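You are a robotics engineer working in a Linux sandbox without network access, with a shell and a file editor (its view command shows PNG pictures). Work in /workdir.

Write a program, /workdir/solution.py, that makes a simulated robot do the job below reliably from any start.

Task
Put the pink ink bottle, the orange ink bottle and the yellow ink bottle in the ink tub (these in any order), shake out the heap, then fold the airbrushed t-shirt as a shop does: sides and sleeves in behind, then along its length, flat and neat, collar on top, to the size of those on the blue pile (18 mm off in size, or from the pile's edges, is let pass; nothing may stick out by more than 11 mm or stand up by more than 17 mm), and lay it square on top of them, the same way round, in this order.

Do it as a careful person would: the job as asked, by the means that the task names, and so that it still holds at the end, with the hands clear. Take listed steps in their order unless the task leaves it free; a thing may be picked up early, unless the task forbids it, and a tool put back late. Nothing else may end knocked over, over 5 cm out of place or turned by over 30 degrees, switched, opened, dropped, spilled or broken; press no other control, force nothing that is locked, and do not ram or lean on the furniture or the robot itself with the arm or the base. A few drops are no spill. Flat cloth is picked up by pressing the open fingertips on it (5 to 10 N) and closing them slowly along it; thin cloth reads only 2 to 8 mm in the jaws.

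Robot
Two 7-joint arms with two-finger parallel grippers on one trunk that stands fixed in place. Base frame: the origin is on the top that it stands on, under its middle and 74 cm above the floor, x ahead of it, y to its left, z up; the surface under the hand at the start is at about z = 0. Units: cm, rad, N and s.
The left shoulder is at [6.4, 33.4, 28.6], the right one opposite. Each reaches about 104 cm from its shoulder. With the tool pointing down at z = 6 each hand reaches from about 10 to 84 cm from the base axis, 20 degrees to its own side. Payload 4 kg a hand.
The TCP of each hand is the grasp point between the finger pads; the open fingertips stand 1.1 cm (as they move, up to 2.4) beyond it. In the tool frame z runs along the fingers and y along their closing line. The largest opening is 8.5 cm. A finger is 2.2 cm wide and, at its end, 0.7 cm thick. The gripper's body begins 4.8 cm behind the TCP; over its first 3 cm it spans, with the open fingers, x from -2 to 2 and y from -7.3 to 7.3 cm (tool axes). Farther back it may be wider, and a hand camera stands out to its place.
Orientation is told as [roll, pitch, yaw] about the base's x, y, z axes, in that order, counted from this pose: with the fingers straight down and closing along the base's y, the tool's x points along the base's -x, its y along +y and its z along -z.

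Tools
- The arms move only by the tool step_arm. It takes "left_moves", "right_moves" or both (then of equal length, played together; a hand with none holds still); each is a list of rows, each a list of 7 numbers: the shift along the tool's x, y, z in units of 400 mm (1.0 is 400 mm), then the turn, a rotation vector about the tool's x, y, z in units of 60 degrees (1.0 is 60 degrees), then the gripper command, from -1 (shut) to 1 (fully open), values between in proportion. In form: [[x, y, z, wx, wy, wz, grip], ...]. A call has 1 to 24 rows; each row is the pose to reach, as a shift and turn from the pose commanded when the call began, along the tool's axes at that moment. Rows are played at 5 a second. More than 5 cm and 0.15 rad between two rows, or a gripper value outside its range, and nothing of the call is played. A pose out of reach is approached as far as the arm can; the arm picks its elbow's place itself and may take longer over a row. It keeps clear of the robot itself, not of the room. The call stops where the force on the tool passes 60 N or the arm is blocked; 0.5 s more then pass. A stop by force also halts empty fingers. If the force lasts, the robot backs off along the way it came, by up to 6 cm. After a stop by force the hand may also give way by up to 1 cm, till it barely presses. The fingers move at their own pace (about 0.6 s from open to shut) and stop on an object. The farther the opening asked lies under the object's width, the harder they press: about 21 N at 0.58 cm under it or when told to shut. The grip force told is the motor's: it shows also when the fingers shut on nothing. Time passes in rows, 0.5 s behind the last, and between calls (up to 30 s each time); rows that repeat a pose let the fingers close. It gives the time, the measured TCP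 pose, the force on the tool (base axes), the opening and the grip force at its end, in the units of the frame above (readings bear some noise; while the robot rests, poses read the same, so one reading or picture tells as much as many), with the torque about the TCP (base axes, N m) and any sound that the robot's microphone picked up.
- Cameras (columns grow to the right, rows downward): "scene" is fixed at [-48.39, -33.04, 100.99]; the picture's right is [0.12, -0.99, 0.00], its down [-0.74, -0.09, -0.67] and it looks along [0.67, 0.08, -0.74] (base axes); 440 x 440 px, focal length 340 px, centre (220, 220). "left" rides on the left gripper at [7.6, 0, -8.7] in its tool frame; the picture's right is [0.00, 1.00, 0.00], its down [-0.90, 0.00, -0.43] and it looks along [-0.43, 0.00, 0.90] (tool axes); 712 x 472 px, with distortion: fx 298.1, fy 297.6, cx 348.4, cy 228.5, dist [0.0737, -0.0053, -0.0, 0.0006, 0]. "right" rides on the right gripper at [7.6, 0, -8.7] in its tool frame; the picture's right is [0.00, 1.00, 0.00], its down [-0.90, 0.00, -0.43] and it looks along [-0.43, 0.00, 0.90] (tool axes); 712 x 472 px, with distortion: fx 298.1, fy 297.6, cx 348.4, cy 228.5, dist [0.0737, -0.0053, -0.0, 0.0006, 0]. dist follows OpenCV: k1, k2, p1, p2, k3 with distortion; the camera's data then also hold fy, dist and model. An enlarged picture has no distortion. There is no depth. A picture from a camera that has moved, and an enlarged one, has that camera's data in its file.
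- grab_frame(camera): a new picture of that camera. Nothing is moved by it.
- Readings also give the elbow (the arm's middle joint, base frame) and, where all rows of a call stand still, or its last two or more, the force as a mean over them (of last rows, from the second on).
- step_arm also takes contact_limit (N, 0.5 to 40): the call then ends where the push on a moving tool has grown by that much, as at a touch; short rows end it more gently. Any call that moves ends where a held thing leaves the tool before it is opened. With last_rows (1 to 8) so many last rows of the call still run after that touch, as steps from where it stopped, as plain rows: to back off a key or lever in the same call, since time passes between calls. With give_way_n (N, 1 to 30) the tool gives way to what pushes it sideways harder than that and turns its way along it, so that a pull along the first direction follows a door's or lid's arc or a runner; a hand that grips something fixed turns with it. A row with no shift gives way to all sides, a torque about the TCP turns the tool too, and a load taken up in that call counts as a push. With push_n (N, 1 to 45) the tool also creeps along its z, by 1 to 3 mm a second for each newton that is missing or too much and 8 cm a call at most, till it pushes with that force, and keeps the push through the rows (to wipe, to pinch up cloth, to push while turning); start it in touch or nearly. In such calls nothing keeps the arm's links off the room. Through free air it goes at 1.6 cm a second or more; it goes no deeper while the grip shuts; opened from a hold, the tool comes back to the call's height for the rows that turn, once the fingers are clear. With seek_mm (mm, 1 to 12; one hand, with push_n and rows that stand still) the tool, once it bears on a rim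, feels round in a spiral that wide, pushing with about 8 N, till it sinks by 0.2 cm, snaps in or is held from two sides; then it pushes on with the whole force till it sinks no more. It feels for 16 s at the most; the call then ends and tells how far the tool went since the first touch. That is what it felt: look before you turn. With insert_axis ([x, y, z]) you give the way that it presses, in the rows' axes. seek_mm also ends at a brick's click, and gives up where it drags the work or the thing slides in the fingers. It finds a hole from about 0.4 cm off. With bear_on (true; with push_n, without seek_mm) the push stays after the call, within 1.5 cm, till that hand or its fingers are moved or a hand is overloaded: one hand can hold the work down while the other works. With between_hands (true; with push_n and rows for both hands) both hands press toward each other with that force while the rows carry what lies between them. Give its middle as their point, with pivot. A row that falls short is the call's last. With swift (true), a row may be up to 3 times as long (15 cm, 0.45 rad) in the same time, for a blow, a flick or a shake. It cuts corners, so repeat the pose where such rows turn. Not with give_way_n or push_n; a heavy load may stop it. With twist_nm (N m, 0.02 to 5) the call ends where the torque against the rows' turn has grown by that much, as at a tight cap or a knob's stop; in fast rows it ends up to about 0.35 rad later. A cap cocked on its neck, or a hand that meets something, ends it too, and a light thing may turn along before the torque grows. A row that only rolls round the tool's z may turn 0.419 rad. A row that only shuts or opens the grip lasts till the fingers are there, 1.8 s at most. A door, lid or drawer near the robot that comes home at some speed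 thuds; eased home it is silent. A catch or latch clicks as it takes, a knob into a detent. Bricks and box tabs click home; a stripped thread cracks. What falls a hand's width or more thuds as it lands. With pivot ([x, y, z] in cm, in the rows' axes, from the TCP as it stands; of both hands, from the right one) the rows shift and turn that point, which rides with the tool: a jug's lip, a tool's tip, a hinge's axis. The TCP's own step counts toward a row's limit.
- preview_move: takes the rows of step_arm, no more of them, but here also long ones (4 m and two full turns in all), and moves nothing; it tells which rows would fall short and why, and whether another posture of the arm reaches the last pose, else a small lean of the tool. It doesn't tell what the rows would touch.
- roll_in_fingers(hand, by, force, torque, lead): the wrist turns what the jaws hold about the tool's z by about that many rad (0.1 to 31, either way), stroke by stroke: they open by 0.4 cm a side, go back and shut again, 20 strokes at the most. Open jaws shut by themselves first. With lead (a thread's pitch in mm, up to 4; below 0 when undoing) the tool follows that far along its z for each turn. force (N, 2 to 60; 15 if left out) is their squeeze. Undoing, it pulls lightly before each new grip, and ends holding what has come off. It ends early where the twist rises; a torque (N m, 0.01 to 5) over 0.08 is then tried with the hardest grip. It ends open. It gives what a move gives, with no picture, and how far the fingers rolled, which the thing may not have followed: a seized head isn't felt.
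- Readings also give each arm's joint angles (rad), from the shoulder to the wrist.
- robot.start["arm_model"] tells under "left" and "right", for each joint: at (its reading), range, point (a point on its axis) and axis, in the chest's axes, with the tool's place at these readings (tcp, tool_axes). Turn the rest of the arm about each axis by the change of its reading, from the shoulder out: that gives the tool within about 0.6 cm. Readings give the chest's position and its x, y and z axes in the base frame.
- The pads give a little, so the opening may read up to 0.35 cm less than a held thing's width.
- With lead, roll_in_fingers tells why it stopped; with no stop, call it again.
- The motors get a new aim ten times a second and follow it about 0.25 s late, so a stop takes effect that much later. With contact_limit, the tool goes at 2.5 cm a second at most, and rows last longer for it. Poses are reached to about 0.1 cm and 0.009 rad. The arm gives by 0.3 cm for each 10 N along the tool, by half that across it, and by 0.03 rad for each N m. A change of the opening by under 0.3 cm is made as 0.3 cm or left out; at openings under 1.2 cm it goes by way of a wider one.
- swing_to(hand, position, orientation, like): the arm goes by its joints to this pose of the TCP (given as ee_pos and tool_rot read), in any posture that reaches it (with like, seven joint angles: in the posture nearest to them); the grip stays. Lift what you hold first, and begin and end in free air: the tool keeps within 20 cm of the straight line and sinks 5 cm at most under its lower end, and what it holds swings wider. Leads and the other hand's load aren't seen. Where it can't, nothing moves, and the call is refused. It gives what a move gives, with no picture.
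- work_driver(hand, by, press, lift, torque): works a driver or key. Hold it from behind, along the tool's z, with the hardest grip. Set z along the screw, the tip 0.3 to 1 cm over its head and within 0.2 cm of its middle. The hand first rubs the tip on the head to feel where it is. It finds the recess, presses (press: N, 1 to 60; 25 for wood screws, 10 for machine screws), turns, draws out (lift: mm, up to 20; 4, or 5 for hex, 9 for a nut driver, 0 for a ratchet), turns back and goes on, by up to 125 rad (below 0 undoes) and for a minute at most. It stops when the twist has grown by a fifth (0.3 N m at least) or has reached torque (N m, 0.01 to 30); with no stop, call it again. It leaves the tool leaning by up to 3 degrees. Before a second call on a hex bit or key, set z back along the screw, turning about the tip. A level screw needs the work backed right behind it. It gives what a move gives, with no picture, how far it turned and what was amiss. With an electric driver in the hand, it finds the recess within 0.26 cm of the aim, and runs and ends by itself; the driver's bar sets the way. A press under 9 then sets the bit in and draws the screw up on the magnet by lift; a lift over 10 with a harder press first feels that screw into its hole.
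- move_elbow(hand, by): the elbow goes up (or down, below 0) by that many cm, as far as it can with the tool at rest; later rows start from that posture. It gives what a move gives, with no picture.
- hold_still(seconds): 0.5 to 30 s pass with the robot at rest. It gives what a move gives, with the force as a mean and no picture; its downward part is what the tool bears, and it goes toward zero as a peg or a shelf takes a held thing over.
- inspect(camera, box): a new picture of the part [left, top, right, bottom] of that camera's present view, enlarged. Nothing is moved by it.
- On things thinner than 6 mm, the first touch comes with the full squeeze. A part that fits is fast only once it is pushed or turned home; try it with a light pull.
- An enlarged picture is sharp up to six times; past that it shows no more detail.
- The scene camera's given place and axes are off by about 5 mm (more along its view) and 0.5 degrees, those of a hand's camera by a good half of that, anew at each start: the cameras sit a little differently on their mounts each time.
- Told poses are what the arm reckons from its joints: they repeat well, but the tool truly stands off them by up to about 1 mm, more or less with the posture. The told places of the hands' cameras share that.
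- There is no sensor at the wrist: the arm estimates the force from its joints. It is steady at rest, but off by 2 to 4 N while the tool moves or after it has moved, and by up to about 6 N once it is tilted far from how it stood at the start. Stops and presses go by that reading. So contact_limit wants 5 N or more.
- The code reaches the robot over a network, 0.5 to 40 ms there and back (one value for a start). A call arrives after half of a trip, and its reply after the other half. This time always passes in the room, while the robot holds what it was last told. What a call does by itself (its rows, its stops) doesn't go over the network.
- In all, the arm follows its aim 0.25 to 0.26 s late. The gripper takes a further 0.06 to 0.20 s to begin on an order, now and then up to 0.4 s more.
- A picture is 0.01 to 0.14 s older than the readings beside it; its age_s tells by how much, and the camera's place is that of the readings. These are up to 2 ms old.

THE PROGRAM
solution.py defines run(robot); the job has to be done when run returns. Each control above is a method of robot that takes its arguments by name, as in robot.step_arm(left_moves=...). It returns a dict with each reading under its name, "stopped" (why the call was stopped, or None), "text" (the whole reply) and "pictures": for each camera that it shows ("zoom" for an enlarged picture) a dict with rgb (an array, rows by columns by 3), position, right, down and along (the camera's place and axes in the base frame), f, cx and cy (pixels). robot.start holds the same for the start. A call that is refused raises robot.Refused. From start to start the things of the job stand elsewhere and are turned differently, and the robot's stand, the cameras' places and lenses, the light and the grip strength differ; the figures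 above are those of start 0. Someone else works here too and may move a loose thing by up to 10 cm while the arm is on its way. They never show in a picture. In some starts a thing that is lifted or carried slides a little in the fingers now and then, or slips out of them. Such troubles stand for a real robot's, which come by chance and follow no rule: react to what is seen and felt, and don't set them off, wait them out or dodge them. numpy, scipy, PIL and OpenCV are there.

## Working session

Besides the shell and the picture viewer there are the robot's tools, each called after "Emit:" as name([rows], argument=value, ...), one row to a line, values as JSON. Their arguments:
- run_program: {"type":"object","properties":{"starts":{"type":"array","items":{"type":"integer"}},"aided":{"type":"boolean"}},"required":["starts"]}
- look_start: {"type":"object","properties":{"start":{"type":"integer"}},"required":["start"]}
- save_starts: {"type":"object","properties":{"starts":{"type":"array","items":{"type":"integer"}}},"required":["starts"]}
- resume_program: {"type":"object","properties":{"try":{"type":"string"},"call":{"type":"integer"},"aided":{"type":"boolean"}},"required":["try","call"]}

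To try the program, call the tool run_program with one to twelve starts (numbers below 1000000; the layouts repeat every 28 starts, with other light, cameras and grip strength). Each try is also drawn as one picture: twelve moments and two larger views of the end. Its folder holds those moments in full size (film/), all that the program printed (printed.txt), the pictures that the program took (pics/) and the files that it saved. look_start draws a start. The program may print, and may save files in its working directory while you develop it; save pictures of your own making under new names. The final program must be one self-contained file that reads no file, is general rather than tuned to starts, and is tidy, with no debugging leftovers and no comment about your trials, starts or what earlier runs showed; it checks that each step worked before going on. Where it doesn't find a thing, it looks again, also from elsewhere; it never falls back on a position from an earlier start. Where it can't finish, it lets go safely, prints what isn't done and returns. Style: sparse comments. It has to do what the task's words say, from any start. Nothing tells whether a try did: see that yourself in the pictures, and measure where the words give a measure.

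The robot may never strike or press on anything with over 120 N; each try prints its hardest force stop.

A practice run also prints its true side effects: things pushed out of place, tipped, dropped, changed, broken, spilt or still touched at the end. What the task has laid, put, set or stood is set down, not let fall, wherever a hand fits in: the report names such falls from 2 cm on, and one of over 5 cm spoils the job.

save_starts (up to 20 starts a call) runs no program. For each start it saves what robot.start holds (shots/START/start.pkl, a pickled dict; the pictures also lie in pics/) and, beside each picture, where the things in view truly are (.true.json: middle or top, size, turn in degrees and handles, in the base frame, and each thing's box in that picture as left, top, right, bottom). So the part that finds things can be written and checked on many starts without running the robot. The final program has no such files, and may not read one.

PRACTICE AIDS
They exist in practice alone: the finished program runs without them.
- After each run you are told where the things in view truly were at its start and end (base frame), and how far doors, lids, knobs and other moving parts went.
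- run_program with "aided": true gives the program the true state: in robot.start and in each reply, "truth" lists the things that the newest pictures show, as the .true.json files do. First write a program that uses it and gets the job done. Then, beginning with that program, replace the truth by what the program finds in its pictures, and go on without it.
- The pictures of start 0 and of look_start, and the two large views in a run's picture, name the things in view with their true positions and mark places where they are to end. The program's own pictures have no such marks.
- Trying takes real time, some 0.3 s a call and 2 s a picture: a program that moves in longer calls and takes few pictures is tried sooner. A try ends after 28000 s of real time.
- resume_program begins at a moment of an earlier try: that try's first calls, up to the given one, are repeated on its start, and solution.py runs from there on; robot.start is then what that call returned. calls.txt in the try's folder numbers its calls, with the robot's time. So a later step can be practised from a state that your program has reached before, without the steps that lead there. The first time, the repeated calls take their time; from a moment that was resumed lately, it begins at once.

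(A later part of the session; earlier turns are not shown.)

```bash
cd /workdir; cat src/p1*.py src/p2*.py
```

```text
"""Tidy the ink bottles away, shake out the t-shirt, fold it and lay it on the pile.

Lengths are in cm, angles in rad, all in the base frame. A hand's state is the vector
[x, y, z, yaw, lean x, lean y, opening]: yaw is where the camera side faces, lean is
the tilt of the fingers from straight down.
"""
import itertools

import cv2
import numpy as np
from scipy import ndimage, optimize, sparse, spatial
from scipy.sparse.csgraph import dijkstra
from scipy.spatial.transform import Rotation

HANDS = ('left', 'right')
OTHER = {'left': 'right', 'right': 'left'}
SHOULDER = {'left': np.array([6., 33., 28.58]), 'right': np.array([6., -33., 28.58])}
JOINT_SIGN = {'left': np.array([-1, 1, 1, 1, 1, 1, 1]), 'right': np.array([1, 1, -1, 1, -1, 1, -1])}
JOINT_RANGE = np.array([3., 2.17, 3., 2.53, 3., 2.04, 3.])
UPPER_ARM, FOREARM, WRIST_TO_TCP = 42.08, 31.43, 30.95
UPRIGHT = 12.5  # an elbow that stands nearer than this to straight over its shoulder swivels freely
OPEN = 8.5
CAMERA_AT = np.array([7.6, 0., -8.7])
CAMERA_AXES = np.array([[0., 1., 0.], [-.903, 0., -.43], [-.43, 0., .903]])
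MAST = np.array([[-.5 - .266 * (z - 12), 0., z, 2.8] for z in range(12, 80, 5)] + [[-14., 0., 88., 11.]])


class Failed(Exception):
    """A step that cannot be completed."""


class GiveUp(Exception):
    """The job cannot be finished."""


class Missed(Failed):
    """A step that left the shirt much as it was, and can be tried again after a look."""


class Slipped(Failed):
    """A hand has lost what it held."""


# ---------------------------------------------------------------- geometry

def norm(v):
    return np.linalg.norm(v, axis=-1)


def unit(v):
    v = np.asarray(v, float)
    return v / (norm(v)[..., None] + 1e-9)


def wrap(a):
    return (a + np.pi) % (2 * np.pi) - np.pi


def heading(a):
    return np.stack([np.cos(a), np.sin(a)], -1)


def angle(v):
    v = np.asarray(v)
    return np.arctan2(v[..., 1], v[..., 0])


def perp(v):
    v = np.asarray(v)
    return np.stack([-v[..., 1], v[..., 0]], -1)


def at_height(xy, z):
    xy = np.asarray(xy, float)[..., :2]
    return np.concatenate([xy, np.broadcast_to(z, xy.shape[:-1])[..., None]], -1)


def product(*ranges):
    return np.stack(np.meshgrid(*ranges, indexing='ij'), -1).reshape(-1, len(ranges)).astype(float)


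def to_world(frame, local):
    """Points given in a frame [x, y, angle], in the base frame."""
    frame, local = np.asarray(frame, float), np.asarray(local, float)
    e = heading(frame[..., 2])
    return frame[..., :2] + local[..., :1] * e + local[..., 1:2] * perp(e)


def to_local(frame, points):
    frame = np.asarray(frame, float)
    e, d = heading(frame[..., 2]), np.asarray(points, float)[..., :2] - frame[..., :2]
    return np.stack([(d * e).sum(-1), (d * perp(e)).sum(-1)], -1)


def shifted(frame, local, turn=0.):
    """The frame whose origin is a point of this frame, turned that much further."""
    return at_height(to_world(frame, local), np.asarray(frame)[..., 2] + turn)


def rot(x, y, z):
    v = np.stack(np.broadcast_arrays(x, y, z), -1).astype(float)
    return Rotation.from_rotvec(v.reshape(-1, 3)).as_matrix().reshape(v.shape[:-1] + (3, 3))


def state(xy, z, yaw, lean=(0., 0.), opening=OPEN):
    xy, lean = np.asarray(xy, float), np.asarray(lean, float)
    return np.stack(np.broadcast_arrays(xy[..., 0], xy[..., 1], z, yaw, lean[..., 0], lean[..., 1], opening),
                    -1).astype(float)


def changed(s, shift=(0., 0., 0.), z=None, opening=None):
    s = np.array(s, float)
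    s[..., :len(shift)] += shift
    if z is not None:
        s[..., 2] = z
    if opening is not None:
        s[..., 6] = opening
    return s


def tool_axes(s):
    return rot(s[..., 5], -s[..., 4], 0) @ rot(0, 0, s[..., 3]) * [1, -1, -1]


def state_of(position, axes, near, opening):
    """The state with these tool axes whose yaw lies nearest to a given one."""
    lean = unit(axes[..., :2, 2]) * np.arccos(np.clip(-axes[..., 2, 2], -1, 1))[..., None]
    yaw = angle((rot(-lean[..., 1], lean[..., 0], 0) @ axes)[..., :2, 0])
    return state(position, position[..., 2], near + wrap(yaw - near), lean, opening)


def azimuth(hand, xy):
    return angle(np.asarray(xy)[..., :2] - SHOULDER[hand][:2])


def tip_length(opening):
    """How far the fingertips stand beyond the TCP."""
    return 2.4 - 1.3 * (np.maximum(np.asarray(opening) - 1., 0) / 7.5) ** 2.15


def tips_of(s):
    """The place on the bench under the shut fingertips."""
    return s[..., :2] + tip_length(0.) * np.sinc(norm(s[..., 4:6]) / np.pi)[..., None] * s[..., 4:6]


# ---------------------------------------------------------------- the arms and the room

HAND_BALLS = np.array([  # x, y, share of the opening added to y, z, radius (tool frame)
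    [0, 0, 0, -31, 6.], [0, 0, 0, -24, 4.9], [0, 0, 0, -18, 4.7], [0, 0, 0, -12, 4.2], [0, 0, 0, -8.5, 3.6],
    [5.5, 3, 0, -17, 2.4], [5.5, -3, 0, -17, 2.4], [7.4, 0, 0, -10, 2.8],
    [0, 3.6, .18, -7, 2.2], [0, -3.6, -.18, -7, 2.2], [0, 1.3, .5, -3, 1.4], [0, -1.3, -.5, -3, 1.4],
    [0, .4, .5, .3, 1.], [0, -.4, -.5, .3, 1.]])
BALL_RADII = np.r_[7.5, 7., 7., 7., 7.8, 6., 5.5, 5.5, HAND_BALLS[:, 4]]


def arm_balls(hand, s, elbow):
    """The centres of the balls that fill the arm."""
    shoulder, axes = SHOULDER[hand], tool_axes(s)
    wrist = s[..., :3] - WRIST_TO_TCP * axes[..., 2]
    local = np.stack(np.broadcast_arrays(HAND_BALLS[:, 0], HAND_BALLS[:, 1] + HAND_BALLS[:, 2] * s[..., 6:],
                                         HAND_BALLS[:, 3]), -1)
    return np.concatenate([
        shoulder + (elbow - shoulder)[..., None, :] * np.linspace(0, 1, 5)[:, None],
        elbow[..., None, :] + (wrist - elbow)[..., None, :] * np.array([.25, .5, .75])[:, None],
        s[..., None, :3] + local @ np.swapaxes(axes, -1, -2)], -2)


def posture(hand, s):
    """The joint angles and balls of the arm with its elbow up, and the slack to its limits."""
    axes = tool_axes(s)
    v = s[..., :3] - WRIST_TO_TCP * axes[..., 2] - SHOULDER[hand]
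    reach, q1 = norm(v), angle(v)
    q4 = np.arccos(np.clip((reach ** 2 - UPPER_ARM ** 2 - FOREARM ** 2) / (2 * UPPER_ARM * FOREARM), -1, 1))
    q2 = np.arctan2(norm(v[..., :2]), v[..., 2]) - np.arctan2(FOREARM * np.sin(q4), UPPER_ARM + FOREARM * np.cos(q4))
    m = rot(0, -q2 - q4, 0) @ rot(0, 0, -q1) @ axes
    side = np.where(m[..., 0, 2] < 0, -1, 1)
    q5, q6 = angle(side[..., None] * m[..., :2, 2]), side * np.arccos(np.clip(m[..., 2, 2], -1, 1))
    q7 = np.arctan2(-side * m[..., 2, 1], side * m[..., 2, 0])
    elbow = SHOULDER[hand] + UPPER_ARM * at_height(heading(q1) * np.sin(q2)[..., None], np.cos(q2))
    twist = np.where(np.abs(q6) < .5, np.abs(wrap(q5 + q7)) + .3, np.abs(q7))
    joints = np.min([2.7 - np.abs(q1), 2.1 - q2, 2. - np.abs(q6), 2.85 - twist, 3.3 - np.abs(s[..., 3] - q1)], 0)
    slack = np.min([1.5 * (72.8 - reach), 1.5 * (reach - 25.), norm(v[..., :2]) - 12., 25 * joints], 0)
    return np.stack([q1, q2, 0 * q1, q4, q5, q6, q7], -1) * JOINT_SIGN[hand], arm_balls(hand, s, elbow), slack


def follow(hand, joints, rows):
    """The balls and the slack along the rows, for an arm that moves its joints as little as it can."""
    q, elbows, slack = np.array(joints) * JOINT_SIGN[hand], [], []
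    for place, goal in zip(rows[:, :3] - SHOULDER[hand], tool_axes(rows) * [-1, -1, 1]):
        for share in (1 / 4, 1 / 3, 1 / 2, 1.):
            axes, points, spins = np.eye(3), [np.zeros(3)], []
            for i, length in enumerate((0, 0, UPPER_ARM, 0, FOREARM, 0, WRIST_TO_TCP)):
                c, s = np.cos(q[i]), np.sin(q[i])
                spins.append(axes[:, 2 - i % 2])
                axes = axes @ ([[c, 0, s], [0, 1, 0], [-s, 0, c]] if i % 2 else [[c, -s, 0], [s, c, 0], [0, 0, 1]])
                points.append(points[-1] + length * axes[:, 2])
            jacobian = np.hstack([np.cross(spins, points[-1] - points[:-1]) / 100, spins]).T
            turn = goal @ axes.T
            error = np.r_[(place - points[-1]) / 100, (turn - turn.T)[[2, 0, 1], [1, 2, 0]] / 2]
            q = q + share * jacobian.T @ np.linalg.solve(jacobian @ jacobian.T + 1e-5 * np.eye(6), error)
        elbows.append(SHOULDER[hand] + points[3])
        slack.append(25 * (JOINT_RANGE - np.abs(q)).min())
    return arm_balls(hand, rows, np.array(elbows)), np.array(slack)


def arm_gap(balls, other):
    gap = norm(balls[..., :, None, :] - other[..., None, :, :]) - BALL_RADII[:, None] - BALL_RADII
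    return gap.min((-1, -2)) - 2.5


class Block:
    """An upright prism on the bench: a rectangle with rounded corners, and a height."""

    def __init__(self, frame, size, height, radius=0.):
        self.frame, self.size = np.array(frame, float), np.array(size, float)
        self.height, self.radius = height, radius

    @property
    def xy(self):
        return self.frame[:2]

    def distance(self, xy):
        d = np.abs(to_local(self.frame, xy)) - self.size / 2
        return norm(np.maximum(d, 0)) + np.minimum(d.max(-1), 0) - self.radius

    def corners(self):
        return to_world(self.frame, np.array([[1, 1], [-1, 1], [-1, -1], [1, -1]]) * (self.size / 2 + self.radius))

    def rim(self):
        """Points all round it, in its own frame."""
        points = product(*(np.linspace(-half, half, 2 + int(half / 3)) for half in self.size / 2))
        return points[(np.abs(points) > self.size / 2 - .1).any(1)]

    def at(self, frame):
        return Block(frame, self.size, self.height, self.radius)


class Lump:
    """An upright prism round some points of the bench."""
    NORMALS = heading(np.arange(16) * np.pi / 8)

    def __init__(self, points, height):
        self.xy, self.reach, self.height = points.mean(0), (points @ self.NORMALS.T).max(0), height

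    def distance(self, xy):
        return (np.asarray(xy)[..., :2] @ self.NORMALS.T - self.reach).max(-1)


class Room:
    """The bench, the walls along it and whatever stands on it."""

    def __init__(self, bench, walls):
        self.bench, self.walls = bench, walls
        self.things = {'mast': Block([-2, 0, 0], [12, 2], 12.5, 3.5)}
        for hand in HANDS:
            self.things[hand] = Block([*SHOULDER[hand][:2], 0], [0, 0], 28., 5.2)

    def wall_gap(self, xy):
        across = to_local(self.bench.frame, xy)[..., 1]
        return np.min([self.bench.size[1] / 2 - side * across for side in self.walls], 0)

    def free(self, xy, overhang=0., ignore=()):
        """How far a point on the bench is from everything that cloth should not lie on."""
        gaps = [thing.distance(xy) for name, thing in self.things.items() if name not in ignore]
        return np.min(gaps + [self.wall_gap(xy), overhang - self.bench.distance(xy)], 0)

    def clearance(self, hand, balls, ignore=()):
        """The gap between an arm and the room; near the bench and low things less of it is needed."""
        far, radii = balls[..., 3:, :], BALL_RADII[3:]
        elbow = balls[..., 4, :]
        swivel = .4 * np.maximum(UPRIGHT - norm(elbow[..., :2] - SHOULDER[hand][:2]), 0)
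        gaps = [(self.wall_gap(far) - radii).min(-1) - .7, self.wall_gap(elbow) - BALL_RADII[4] - .7 - swivel,
                3 * (balls[..., :-4, 2] - BALL_RADII[:-4]).min(-1)]
        for name, thing in self.things.items():
            if name not in ignore:
                side, above = thing.distance(far[..., 2:, :]), far[..., 2:, 2] - thing.height
                gap = (np.hypot(np.maximum(side, 0), np.maximum(above, 0)) - radii[2:]).min(-1)
                gaps.append(gap - 1. if thing.height > 12 else 2 * gap)
        up = unit(MAST[-2, :3] - MAST[0, :3])
        nearest = MAST[0, :3] + np.clip((far - MAST[0, :3]) @ up, 0, 70)[..., None] * up
        mast = np.minimum(norm(far - nearest) - MAST[0, 3], norm(far - MAST[-1, :3]) - MAST[-1, 3])
        gaps += [(mast - radii).min(-1) - 1.5, (norm(far - SHOULDER[OTHER[hand]]) - radii).min(-1) - 9.]
        return np.min(gaps, 0)

    def margin(self, hand, s, other=None, ignore=()):
        """The least of the arm's slack to its limits and its clearance from the room and the other arm's balls."""
        _, balls, slack = posture(hand, s)
        margin = np.minimum(slack, self.clearance(hand, balls, ignore))
        return margin if other is None else np.minimum(margin, arm_gap(balls, other))


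def subdivide(keys, step=4.6, turn=.135):
    """Rows that lead through the key states of one or both hands, in step with each other."""
    keys = {hand: np.asarray(k, float) for hand, k in keys.items()}
    counts = 1
    for k in keys.values():
        turns = Rotation.from_matrix(tool_axes(k[:-1] + .01 * np.diff(k, axis=0)) @ np.swapaxes(tool_axes(k[:-1]), 1, 2))
        needed = np.maximum(norm(np.diff(k[:, :3], axis=0)) / step, 100 * turns.magnitude() / turn)
        counts = np.maximum(counts, np.ceil(needed - 1e-6).astype(int))
    return {hand: np.concatenate([np.linspace(a, b, n + 1)[1:] for a, b, n in zip(k, k[1:], counts)])
            for hand, k in keys.items()}


def arc(hand, a, b, radius=None, n=7):
    """Key states from a to b that swing round the shoulder."""
    centre, t = SHOULDER[hand][:2], np.linspace(0, 1, n)
    az = np.linspace(azimuth(hand, a), azimuth(hand, b), n)
    r = np.linspace(norm(a[:2] - centre), norm(b[:2] - centre), n)
    if radius is not None:
        r += (radius - r) * np.minimum(1, 3 * np.minimum(t, 1 - t))
    keys = np.linspace(a, b, n)
    keys[:, :2] = centre + r[:, None] * heading(az)
    lean = np.linspace(to_local([0, 0, az[0]], a[4:6]), to_local([0, 0, az[-1]], b[4:6]), n)
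    keys[:, 4:6] = lean[:, :1] * heading(az) + lean[:, 1:] * perp(heading(az))
    return keys


LEANS = product(np.arange(-.45, 1.55, .15), [-.5, -.25, 0., .25, .5])


def fit_leans(room, hand, keys, fixed=(0,), other=None, ignore=(), wish=0.):
    """The keys with smooth leans, as near the wished ones as keeps the arm clear and in reach, and their cost."""
    keys = np.asarray(keys, float)
    out = heading(azimuth(hand, keys))[:, None]
    options = np.repeat(keys[:, None], len(LEANS), 1)
    wish = np.broadcast_to(wish, (len(keys), 2))[:, None]
    options[..., 4:6] = wish + LEANS[:, :1] * out + LEANS[:, 1:] * perp(out)
    options[..., :2] += tips_of(keys)[:, None] - tips_of(options)
    for i in fixed:
        options[i] = keys[i]
    margin = room.margin(hand, options, None if other is None else other[..., None, :, :], ignore)
    cost = norm(options[..., 4:6] - wish) ** 2 + .12 * np.maximum(5 - margin, 0) ** 2
    total, links = cost[0], []
    for i in range(1, len(keys)):
        length = max(norm(keys[i, :3] - keys[i - 1, :3]), 1.)
        step = total[:, None] + 40 / length * norm(options[i - 1, :, None, 4:6] - options[i, None, :, 4:6]) ** 2
        links.append(step.argmin(0))
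        total = step.min(0) + cost[i]
    chosen = [total.argmin()]
    for link in links[::-1]:
        chosen.append(link[chosen[-1]])
    return options[np.arange(len(keys)), chosen[::-1]], total.min()


# ---------------------------------------------------------------- pictures

INKS = {'pink': (175, 228), 'orange': (250, 295), 'yellow': (295, 328)}  # hue, degrees


class View:
    """A picture with its camera; colours are told relative to the green of the bench."""

    def __init__(self, picture, hand=None, bench_colour=None):
        self.rgb = np.asarray(picture['rgb'])
        self.position = np.array(picture['position'], float)
        self.axes = np.array([picture[k] for k in ('right', 'down', 'along')], float)
        self.focal = np.array([picture['f'], picture.get('fy') or picture['f']])
        self.centre = np.array([picture['cx'], picture['cy']])
        self.dist = np.zeros(5) if picture.get('dist') is None else np.array(picture['dist'], float)
        self.hand, self.hiders = hand, np.zeros((0, 4))
        smooth = cv2.GaussianBlur(self.rgb.astype(np.float32), (0, 0), .8)
        red, green, blue = np.moveaxis(smooth, -1, 0)
        clipped = (blue > 247) & (blue > green - 5) & (green > red + 9)
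        blue[clipped] = np.maximum(blue, 1.85 * green - .85 * red)[clipped]
        log = np.log(smooth + 6)
        self.light, self.glare = log.mean(-1), red > 246
        colour = np.stack([2 * log[..., 1] - log[..., 0] - log[..., 2], log[..., 2] - log[..., 0]], -1)
        self.bench_colour = self._bench_colour(colour, bench_colour)
        self.green, self.blue = np.moveaxis(colour - self.bench_colour, -1, 0)

    def _bench_colour(self, colour, known):
        colour = colour[::3, ::3][self.light[::3, ::3] > 3.9]
        estimate = known
        if known is None:
            greenish = colour[(colour[:, 0] > .24) & (np.abs(colour[:, 1] - .08) < .28)]
            estimate = np.median(greenish, 0) if len(greenish) > 300 else np.array([.37, .08])
        for _ in range(3):
            near = colour[norm(colour - estimate) < .11]
            if len(near) > 800:
                estimate = np.median(near, 0)
        return estimate

    def pixel(self, points):
        d = (np.asarray(points, float) - self.position) @ self.axes.T
        xy = d[..., :2] / np.maximum(d[..., 2:], 1e-3)
        r2 = np.minimum((xy ** 2).sum(-1, keepdims=True), 4)
        xy = xy * (1 + self.dist[0] * r2 + self.dist[1] * r2 ** 2)
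        return np.clip(xy * self.focal + self.centre, -9999, 9999)

    def ray(self, pixels):
        seen = (np.asarray(pixels, float) - self.centre) / self.focal
        xy = seen
        for _ in range(8):
            r2 = (xy ** 2).sum(-1, keepdims=True)
            xy = seen / (1 + self.dist[0] * r2 + self.dist[1] * r2 ** 2)
        return unit(at_height(xy, 1.) @ self.axes)

    def ground(self, pixels, z=0.):
        ray = self.ray(pixels)
        return self.position[:2] + ray[..., :2] * (z - self.position[2]) / np.minimum(ray[..., 2:], -1e-3)

    def sample(self, layer, points):
        uv = self.pixel(points)
        return ndimage.map_coordinates(np.asarray(layer, np.float32), [uv[..., 1], uv[..., 0]], order=1)

    def sees(self, points):
        points = np.asarray(points, float)
        uv = self.pixel(points)
        seen = ((uv >= 1) & (uv <= np.array(self.rgb.shape[1::-1]) - 2)).all(-1)
        d = points[seen] - self.position
        clear = past_fingers(d @ self.axes.T) if self.hand else np.ones(len(d), bool)
        length, rays = norm(d), unit(d)
        for *centre, radius in self.hiders:
            offset = np.array(centre) - self.position
            along = rays @ offset
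            nearest = np.clip(along, 0, length)
            clear &= offset @ offset - nearest * (2 * along - nearest) > radius ** 2
        seen[seen] = clear
        return seen

    def behind(self, block, xy):
        """Whether the block stands on these points of the bench or hides them."""
        rise = np.linspace(0, block.height, 5 if block.height > 6 else 3) / self.position[2]
        return np.min([block.distance(xy + share * (self.position[:2] - xy)) for share in rise], 0) < .4

    def bench(self):
        return (np.abs(self.green) < .15) & (np.abs(self.blue) < .15)

    def shirt_blue(self):
        """From 0 on the bench to 1 on the shirts."""
        return np.clip((self.blue - .6 * self.green) / .42, 0, 1)

    def grey(self):
        return (np.abs(self.green + .35) < .19) & (np.abs(self.blue + .05) < .2)

    def inked(self, ink=None):
        """Where the picture is strongly pink, orange or yellow, or has one of these inks' hue."""
        green, blue = self.green + .35, self.blue + .09
        if ink is None:
            return (np.hypot(green, blue) > np.where(self.glare, .28, .55)) & (blue < -.1) & (blue < -.8 * green)
        hue = np.degrees(np.arctan2(blue, green)) % 360
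        return (np.hypot(green, blue) > .85) & (hue > INKS[ink][0]) & (hue < INKS[ink][1])

    def shirt(self):
        return np.maximum(self.shirt_blue(), self.inked())


def past_fingers(d):
    """Whether directions in a hand camera's axes pass the open gripper."""
    x, y = np.abs(d[..., 0]) / np.maximum(d[..., 2], 1e-3), d[..., 1] / np.maximum(d[..., 2], 1e-3)
    return (d[..., 2] > 0) & ((y < .12) | ((x < .29) & (y < .55)) | ((x > .7) & (y < .36)))


class Grid:
    """A top-down raster of part of the bench."""

    def __init__(self, points, border, cell):
        points = np.asarray(points, float).reshape(-1, 2)
        self.origin, self.cell = points.min(0) - border, cell
        rows, columns = np.ceil((np.ptp(points, axis=0) + 2 * border) / cell).astype(int)
        self.xy = self.origin + cell * product(range(rows), range(columns)).reshape(rows, columns, 2)

    def sample(self, layer, xy, outside=0.):
        index = (np.asarray(xy, float)[..., :2] - self.origin) / self.cell
        flat = index.reshape(-1, 2).T
        return ndimage.map_coordinates(np.asarray(layer, np.float32), flat, order=1, cval=outside).reshape(index.shape[:-1])

    def disc(self, radius):
        size = 2 * int(round(radius / self.cell)) + 1
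        return cv2.getStructuringElement(cv2.MORPH_ELLIPSE, (size, size))

    def opened(self, mask, radius):
        return cv2.morphologyEx(mask.astype(np.uint8), cv2.MORPH_OPEN, self.disc(radius)) > 0

    def closed(self, mask, radius):
        return cv2.morphologyEx(mask.astype(np.uint8), cv2.MORPH_CLOSE, self.disc(radius)) > 0

    def parts(self, mask, least):
        """The connected parts of at least that area, largest first."""
        labels, _ = ndimage.label(mask)
        areas = np.bincount(labels.ravel())[1:] * self.cell ** 2
        return [labels == i + 1 for i in np.argsort(-areas) if areas[i] >= least]

    def area(self, mask):
        return mask.sum() * self.cell ** 2

    def outline(self, mask):
        contours, _ = cv2.findContours(mask.astype(np.uint8), cv2.RETR_EXTERNAL, cv2.CHAIN_APPROX_NONE)
        return self.origin + self.cell * max(contours, key=len)[:, 0, ::-1]

    def depth(self, mask):
        """Signed distance from the mask's edge, positive inside."""
        return self.cell * (ndimage.distance_transform_edt(mask) - ndimage.distance_transform_edt(~mask) + .5 - mask)


class Mosaic:
    """Views laid over a grid at height z; steep and near views count most, and blocks hide what is behind them."""

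    def __init__(self, grid, views, z=0., blocks=()):
        points = at_height(grid.xy, z)
        self.parts, total = [], np.zeros(points.shape[:2])
        for view in views:
            seen = view.sees(points)
            for block in blocks:
                near = seen & (block.distance(grid.xy) < 1 + block.height * norm(view.position - points) / view.position[2])
                seen[near] = ~view.behind(block, grid.xy[near])
            d = view.position - points[seen]
            weight = (view.focal[0] / 5 / norm(d) * (d[:, 2] / norm(d)) ** 2) ** 4
            self.parts.append((view, seen, view.pixel(points[seen]).T[::-1], weight))
            total[seen] += weight
        self.seen, self.total = total > 0, np.maximum(total, 1e-12)

    def __call__(self, layer_of):
        merged = np.zeros_like(self.total)
        for view, seen, pixels, weight in self.parts:
            merged[seen] += weight * ndimage.map_coordinates(np.asarray(layer_of(view), np.float32), pixels, order=1)
        return merged / self.total


def block_round(points, height):
    """The smallest rectangle round the points, its first axis the longer one."""
    centre, size, turn = cv2.minAreaRect(np.asarray(points, np.float32))
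    if size[0] < size[1]:
        size, turn = size[::-1], turn + 90
    return Block([*centre, np.radians(turn)], size, height)


def find_bench(views):
    """The bench's top, and the long sides of it that may have a wall (a wall shades the top beside it)."""
    grid = Grid([[-110, -130], [130, 130]], 0, .5)
    parts = grid.parts(grid.opened(Mosaic(grid, views)(View.bench) > .5, 1.5), 300)
    if not parts:
        raise Failed('the bench is not in sight')
    bench = block_round(np.concatenate([grid.outline(part) for part in parts]), 0.)
    half, shade = bench.size / 2, {}
    for side in (-1, 1):
        along = np.arange(5 - half[0], half[0] - 5)
        rim, inner = (at_height(to_world(bench.frame, product(along, [side * (half[1] - inset)])), 0.) for inset in (2, 16))
        darker = []
        for view in views:
            good = np.all([view.sees(p) & (view.sample(view.bench(), p) > .5) for p in (rim, inner)], 0)
            darker.extend((view.sample(view.light, inner) - view.sample(view.light, rim))[good])
        shade[side] = np.median(darker) if len(darker) > 10 else 0.
        if any(side * to_local(bench.frame, view.position)[1] > half[1] + 2 for view in views):
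            shade[side] = -1.
    return bench, [side for side in shade if shade[side] > shade[-side] - .05]



def fit_rectangle(grid, evidence, size, height, free_size=False):
    """The rectangle that best parts the evidence (1 thing, -1 not, 0 unseen), and how well it does."""
    def weights(distance):
        return np.where(distance < -2, .3, -np.tanh(distance / .25) * (distance < 2))

    evidence, best = evidence.astype(np.float32), None
    patch = Grid([[0, 0]], grid.cell * np.ceil((norm(size) / 2 + 2) / grid.cell), grid.cell)
    for turn in np.arange(24) * np.pi / 24:
        kernel = weights(Block([0, 0, turn], size, 0).distance(patch.xy)).astype(np.float32)
        score = cv2.filter2D(evidence, -1, kernel, borderType=cv2.BORDER_CONSTANT)
        if best is None or score.max() > best[0]:
            best = score.max(), [*grid.xy.reshape(-1, 2)[score.argmax()], turn]
    near = Block(best[1], size, 0).distance(grid.xy) < 5
    xy, evidence = grid.xy[near], evidence[near]

    def block(p):
        return Block(best[1] + p[:3] * [1, 1, .1], size + (p[3:] if free_size else 0), height)

    def misfit(p):
        w = weights(block(p).distance(xy))
        return -(w @ evidence) / np.abs(w).sum()

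    count = 5 if free_size else 3
    simplex = np.vstack([np.zeros(count), .6 * np.eye(count)])
    fit = optimize.minimize(misfit, simplex[0], method='Nelder-Mead',
                            options={'initial_simplex': simplex, 'xatol': .04, 'fatol': 1e-3})
    return block(fit.x), -fit.fun
```

```bash
cd /workdir; cat src/p3*.py
```

```text
# ---------------------------------------------------------------- moving and looking

class Script(dict):
    """Rows of states for one or both hands, built up piece by piece."""

    def __init__(self, start):
        super().__init__({hand: np.zeros((0, 7)) for hand in start})
        self.last = {hand: np.array(s, float) for hand, s in start.items()}

    def to(self, keys, step=4.6, turn=.135):
        keys = {hand: np.vstack([self.last[hand], keys[hand]]) for hand in self}
        for hand, rows in subdivide(keys, step, turn).items():
            self[hand], self.last[hand] = np.vstack([self[hand], rows]), rows[-1]
        return self

    def by(self, shift=(0., 0., 0.), z=None, opening=None, step=4.6):
        return self.to({hand: changed(s, shift, z, opening) for hand, s in self.last.items()}, step)

    def wait(self, rows):
        for _ in range(rows):
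            self.by()
        return self


class Rig:
    """The robot: keeps track of what each hand was told, and plans its moves through free air."""

    def __init__(self, robot):
        self.robot, self.reading = robot, dict(robot.start)
        self.aim, self.colours, self.room, self.posts = {}, {}, None, {}
        for hand in HANDS:
            self.aim[hand] = self.measured(hand)

    def measured(self, hand):
        r = self.reading
        axes = Rotation.from_euler('xyz', r[hand + '_tool_rot']).as_matrix() * [-1, 1, -1]
        position = np.array(r[hand + '_ee_pos'], float)
        if hand in self.aim:
            near, opening = self.aim[hand][3], self.aim[hand][6]
        else:
            near = azimuth(hand, position) - .8 * JOINT_SIGN[hand][6] * r[hand + '_joint angles'][6]
            opening = min(self.width(hand), OPEN)
        return state_of(position, axes, near, opening)

    def width(self, hand):
        return self.reading[hand + '_width']

    def force(self, hand):
        return np.array(self.reading[hand + '_force'], float)

    def call(self, tool, **arguments):
        reply = getattr(self.robot, tool)(**arguments)
        self.reading.update(reply)
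        return reply

    def script(self, *hands):
        return Script({hand: self.aim[hand] for hand in hands})

    def balls(self, hand):
        return arm_balls(hand, self.aim[hand], np.array(self.reading[hand + '_elbow'], float))

    def play(self, rows, **options):
        """Plays the hands' rows; returns why they were stopped, or None."""
        scale = 3 if options.get('swift') else 1
        while len(next(iter(rows.values()))):
            rows, moves = self.script(*rows).to(rows, 4.9 * scale, .145 * scale), {}
            for hand in rows:
                now, axes = rows[hand][:24], tool_axes(self.aim[hand])
                turn = Rotation.from_matrix(axes.T @ tool_axes(now)).as_rotvec()
                moves[hand + '_moves'] = np.hstack([(now[:, :3] - self.aim[hand][:3]) @ axes / 40, turn / (np.pi / 3),
                                                    np.clip(2 * now[:, 6:] / OPEN - 1, -1, 1)]).tolist()
            stopped = self.call('step_arm', **moves, **options)['stopped']
            done = len(now)
            if stopped:
                done = 1 + sum(norm(r[:24, :3] - self.reading[hand + '_ee_pos']) for hand, r in rows.items()).argmin()
            for hand in rows:
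                self.aim[hand] = rows[hand][done - 1].copy()
                error = self.measured(hand) - self.aim[hand]
                if stopped or 'push_n' in options or norm(error[:3]) > 1.2 or norm(error[3:6]) > .06:
                    self.aim[hand] += error
                elif self.aim[hand][2] > 8 and self.aim[hand][6] > 3:
                    self.aim[hand] += .5 * error
            if stopped and 'left the tool' not in stopped:
                if 'arm was blocked' in stopped:
                    self.lift_elbows(rows)
                return stopped
            if stopped and min(self.aim[hand][6] for hand in rows) < 1:
                raise Slipped(stopped)
            rows = {hand: r[done:] for hand, r in rows.items()}
        return None

    def lift_elbows(self, hands):
        for hand in hands:
            if posture(hand, self.aim[hand])[1][4, 2] > self.reading[hand + '_elbow'][2] + 4:
                self.call('move_elbow', hand=hand, by=25.)

    def margin(self, rows, ignore=(), alone=False, drift=False):
        """Row by row, the least margin of the moving hands, with their elbows up or drifting as they will."""
        arms = {hand: follow(hand, self.reading[hand + '_joint angles'], r) if drift else posture(hand, r)[1:]
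                for hand, r in rows.items()}
        gaps = [np.minimum(slack, self.room.clearance(hand, balls, ignore)) for hand, (balls, slack) in arms.items()]
        if not alone:
            gaps.append(arm_gap(*(arms[hand][0] if hand in arms else self.balls(hand) for hand in HANDS)))
        return np.min(gaps, 0)

    def astray(self, rows, ignore):
        """The rows at which an elbow would have drifted toward something."""
        astray = self.margin(rows, ignore, drift=True) < np.minimum(self.margin(rows, ignore), 3.) - 1.
        for hand, r in rows.items():
            elbows = posture(hand, r)[1][3:, 4]
            astray[3:] |= (norm(elbows[:, :2] - SHOULDER[hand][:2]) < UPRIGHT) & (self.room.wall_gap(elbows) < 20)
        return astray

    def skim(self, rows, ignore=()):
        """Plays rows along the bench for as long as the elbows keep clear."""
        total, done = len(next(iter(rows.values()))), 0
        while done < total:
            rest = {hand: r[done:done + 24] for hand, r in rows.items()}
            astray = self.astray(rest, ignore)
            count = max(astray.argmax() - 1, 3 * (done == 0)) if astray.any() else min(len(astray), 20)
            if count < 1:
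                break
            stopped = self.play({hand: r[:count] for hand, r in rest.items()})
            if stopped:
                self.play(self.script(*rows).by((0, 0, 9), opening=OPEN))
                raise Failed(stopped)
            done += count

    def glide(self, rows, ignore=()):
        """Plays rows through free air, pausing to lift an elbow that would drift into something."""
        while len(next(iter(rows.values()))):
            astray = self.astray(rows, ignore)
            count = len(astray)
            if astray.any():
                aloft = np.flatnonzero(np.min([r[:, 2] for r in rows.values()], 0) > 8)
                before = aloft[aloft < astray.argmax() - 1]
                count = 1 + (before[-1] if len(before) else astray.argmax() + 1)
            stopped = self.play({hand: r[:count] for hand, r in rows.items()})
            if stopped:
                raise Failed(stopped)
            rows = {hand: r[count:] for hand, r in rows.items()}
            if count < len(astray):
                for hand in rows:
                    self.settle(hand, 2.5)

    def settle(self, hand, allowed=5.):
        """Brings a wandering elbow back up."""
        joints, balls, _ = posture(hand, self.aim[hand])
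        twisted = np.abs(joints - self.reading[hand + '_joint angles']).max() > 1.2 and abs(joints[5]) > .4
        if self.aim[hand][2] > 8 and (twisted or norm(balls[4] - self.reading[hand + '_elbow']) > allowed):
            self.swing(hand, self.aim[hand])

    def let_go(self, hand, low=3.5):
        """Lowers what the hand may still hold, opens it and takes it up."""
        try:
            if self.aim[hand][6] < 1:
                self.play(self.script(hand).wait(2))
            if self.aim[hand][6] < 1 and self.width(hand) > .15 and self.aim[hand][2] > low:
                self.play(self.script(hand).by(z=min(self.aim[hand][2], low + 11)))
                self.play(self.script(hand).by(z=low, step=.5), contact_limit=7)
        except Slipped:
            pass
        self.play(self.script(hand).by(opening=max(self.aim[hand][6], 5.)).wait(2)
                  .by(z=max(self.aim[hand][2], low + 12)).by(opening=OPEN))

    def unwind(self):
        """Rolls each hand until its camera faces away from its shoulder, the middle of the wrist's range."""
        keys = {}
        for hand in HANDS:
            keys[hand] = self.aim[hand].copy()
            keys[hand][3], keys[hand][6] = azimuth(hand, keys[hand]), OPEN
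        self.play(self.script(*HANDS).to(keys))

    def way(self, hand, goal, other, floor=0., ignore=()):
        """The shortest way to a state that clears the room and the other arm's balls, and its margin."""
        start = self.aim[hand]
        ends = self.room.margin(hand, np.array([start, goal]), other, ignore)
        need, best = min(2.5, ends.min() - .2), None
        lowest = max(floor, min(start[2], goal[2]) + 3, 10.)
        options = [[goal]] if min(start[2], goal[2]) >= max(floor, 10.) else []
        for radius in (None, 52., 62.):
            for z in (lowest, max(lowest, 20.), max(lowest, 30.), max(lowest, 42.)):
                a, b = changed(start, z=max(start[2], z)), changed(goal, z=max(goal[2], z))
                a[6] = goal[6] if start[6] > goal[6] > 3 else start[6]
                options.append(np.vstack([arc(hand, a, b, radius), goal]))
        for refit in (False, True):
            for keys in options[::3] if refit else options:
                if refit:
                    keys = fit_leans(self.room, hand, np.vstack([start, keys]), (0, -1), other, ignore)[0][1:]
                script = Script({hand: start}).to({hand: keys})
                margin = self.room.margin(hand, script[hand], other, ignore).min()
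                score = 30 * min(margin - need, 0) - len(script[hand])
                if best is None or score > best[0]:
                    best = score, script, margin
            if best[2] >= need:
                break
        return best[1], best[2] - min(need, 0.)

    def travel(self, hand, goal, floor=0., ignore=(), sight=None, gap=1.):
        """Takes a hand to a state through free air; the other arm first makes room if it has to."""
        script, margin = self.way(hand, goal, self.balls(OTHER[hand]), floor, ignore)
        if margin < gap or sight is not None:
            alone, free = self.way(hand, goal, None, floor, ignore)
            if self.make_room(OTHER[hand], (alone if free > margin + .5 else script)[hand], sight):
                script, margin = self.way(hand, goal, self.balls(OTHER[hand]), floor, ignore)
        if margin < -.5:
            raise Failed(f'the {hand} arm finds no clear way')
        self.glide(script, ignore)
        if norm(self.aim[hand][:3] - goal[:3]) > 1 and self.aim[hand][2] > 8:
            self.swing(hand, goal)
        if norm(self.aim[hand][:3] - goal[:3]) > 1:
            raise Failed(f'the {hand} arm did not get there')

    def swing(self, hand, goal):
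        orientation = Rotation.from_matrix(tool_axes(goal) * [-1, 1, -1]).as_euler('xyz')
        try:
            self.call('swing_to', hand=hand, position=goal[:3].tolist(), orientation=orientation.tolist(),
                      like=posture(hand, goal)[0].tolist())
        except self.robot.Refused:
            return
        self.aim[hand] = self.measured(hand)

    def posts_of(self, hand):
        """Clear states high over the bench, to look from or to wait at."""
        if hand not in self.posts:
            az, r, z, out, side, roll = product(np.arange(-2.4, 2.5, .2), [34, 43, 52, 61, 70, 79], [26, 38, 50, 62, 72],
                                                [.1, .4, .7, 1.], [-.4, 0, .4], [-1.6, -.8, 0, .8, 1.6]).T
            e = heading(az)
            posts = state(SHOULDER[hand][:2] + r[:, None] * e, z, az + roll, out[:, None] * e + side[:, None] * perp(e))
            posts = posts[self.room.bench.distance(posts) < 12]
            self.posts[hand] = posts[self.room.margin(hand, posts) > 4]
        return self.posts[hand]

    def effort(self, hand, states):
        d = states - self.aim[hand]
        return np.maximum(norm(d[..., :3]), 33 * norm(d[..., 3:6]))

    def make_room(self, hand, rows, sight=None):
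        """Moves an idle hand off the other arm's rows and its lines of sight; says whether it had to."""
        busy = posture(OTHER[hand], rows[np.linspace(0, len(rows) - 1, min(len(rows), 14)).astype(int)])[1]

        def room_left(balls):
            gap = np.min([arm_gap(balls, b) for b in busy], 0)
            if sight is not None:
                gap = np.minimum(gap, (norm(balls[..., 3:, None, :] - sight) - BALL_RADII[3:, None]).min((-1, -2)))
            return gap

        if room_left(self.balls(hand)) > 3:
            return False
        posts = self.posts_of(hand)
        posts = posts[np.abs(posts[:, 3] - azimuth(hand, posts)) < .1][::2]
        score = np.minimum(room_left(posture(hand, posts)[1]), 12) - .03 * self.effort(hand, posts)
        for goal in posts[np.argsort(-score)[:40:4]]:
            script, margin = self.way(hand, changed(goal, opening=OPEN * (self.aim[hand][6] > 1)), self.balls(OTHER[hand]))
            if margin > 0:
                self.glide(script)
                self.settle(hand)
                return True
        return False

    def view(self, camera, picture=None):
        picture = picture or self.call('grab_frame', camera=camera)['pictures'][camera]
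        view = View(picture, camera if camera in HANDS else None, self.colours.get(camera))
        self.colours[camera] = view.bench_colour
        hiders = [MAST, [[-2, 0, 6, 8.5]]]
        for hand in HANDS:
            balls = np.column_stack([self.balls(hand), BALL_RADII])
            hiders += [balls[:5] if hand == camera else balls, [[*SHOULDER[hand][:2], z, 5.8] for z in range(2, 27, 6)]]
        view.hiders = np.concatenate(hiders)
        return view

    def sight(self, hand, posts, points):
        """How well each point is seen from each post: 0 if hidden, more if near and from above."""
        axes = tool_axes(posts)
        eye = posts[:, :3] + axes @ CAMERA_AT
        d = points - eye[:, None]
        local = d @ (axes @ CAMERA_AXES.T)
        x, y = (local[..., i] / np.maximum(local[..., 2], 1e-3) for i in (0, 1))
        seen = (local[..., 2] > 0) & (np.abs(x) < 1.) & (y > -.68) & ((y < .09) | ((np.abs(x) < .25) & (y < .48)))
        length = norm(d)
        for foot, radius in [(SHOULDER[h][:2], 8.) for h in HANDS] + [(np.array([-2., 0.]), 5.)]:
            t = np.clip(((foot - eye[:, None, :2]) * d[..., :2]).sum(-1) / (norm(d[..., :2]) ** 2 + 1e-6), 0, 1)
            nearest = eye[:, None] + t[..., None] * d
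            seen &= (norm(nearest[..., :2] - foot) > radius) | (t > .97)
        return seen * (d[..., 2] / length) ** 2 * (50 / length) ** .5

    def look(self, points, hands=HANDS, avoid=(), apart=.17):
        """Goes where the points are best seen from, that angle apart from the views to avoid, and returns the view."""
        options = []
        for hand in hands:
            posts = self.posts_of(hand)
            sight = self.sight(hand, posts, points)
            score = (sight > 0).mean(1) * 2 + sight.mean(1) - .0012 * self.effort(hand, posts)
            bearings = unit(posts[:, :3] + tool_axes(posts) @ CAMERA_AT - points.mean(0))
            for view in avoid:
                score -= 1.5 * apart * (norm(bearings - unit(view.position - points.mean(0))) < apart)
            options += [(score[i], hand, posts[i]) for i in np.argsort(-score)[:12:3]]
        for _, hand, post in sorted(options, key=lambda option: -option[0]):
            eye = post[:3] + tool_axes(post) @ CAMERA_AT
            some = points[np.linspace(0, len(points) - 1, min(len(points), 12)).astype(int)]
            try:
                self.travel(hand, post, sight=np.linspace(eye, some, 8).reshape(-1, 3))
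            except Failed:
                continue
            return self.view(hand)
        raise Failed('no place to look from')

    def survey(self, views, thorough):
        """Adds views from both hands until every part of the bench has been seen about that well."""
        half = self.room.bench.size / 2
        spots = at_height(to_world(self.room.bench.frame, product(np.linspace(-half[0] - 3, half[0] + 3, 24),
                                                                 np.linspace(2 - half[1], half[1] - 2, 11))), 0.)
        spots = spots[self.room.free(spots, 9) > 1]
        known = np.zeros(len(spots))
        for _ in range(5):
            options = []
            for hand in HANDS:
                posts = self.posts_of(hand)[::3]
                gain = np.maximum(np.minimum(self.sight(hand, posts, spots), thorough) - known, 0).mean(1)
                gain -= .0002 * self.effort(hand, posts)
                options += [(gain[i], hand, posts[i]) for i in np.argsort(-gain)[:9:3]]
            for gain, hand, post in sorted(options, key=lambda option: -option[0]):
                if gain < .012:
                    return
                try:
                    self.travel(hand, post)
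                except Failed:
                    continue
                views.append(self.view(hand))
                known = np.maximum(known, self.sight(hand, post[None], spots)[0] * views[-1].sees(spots))
                break
```

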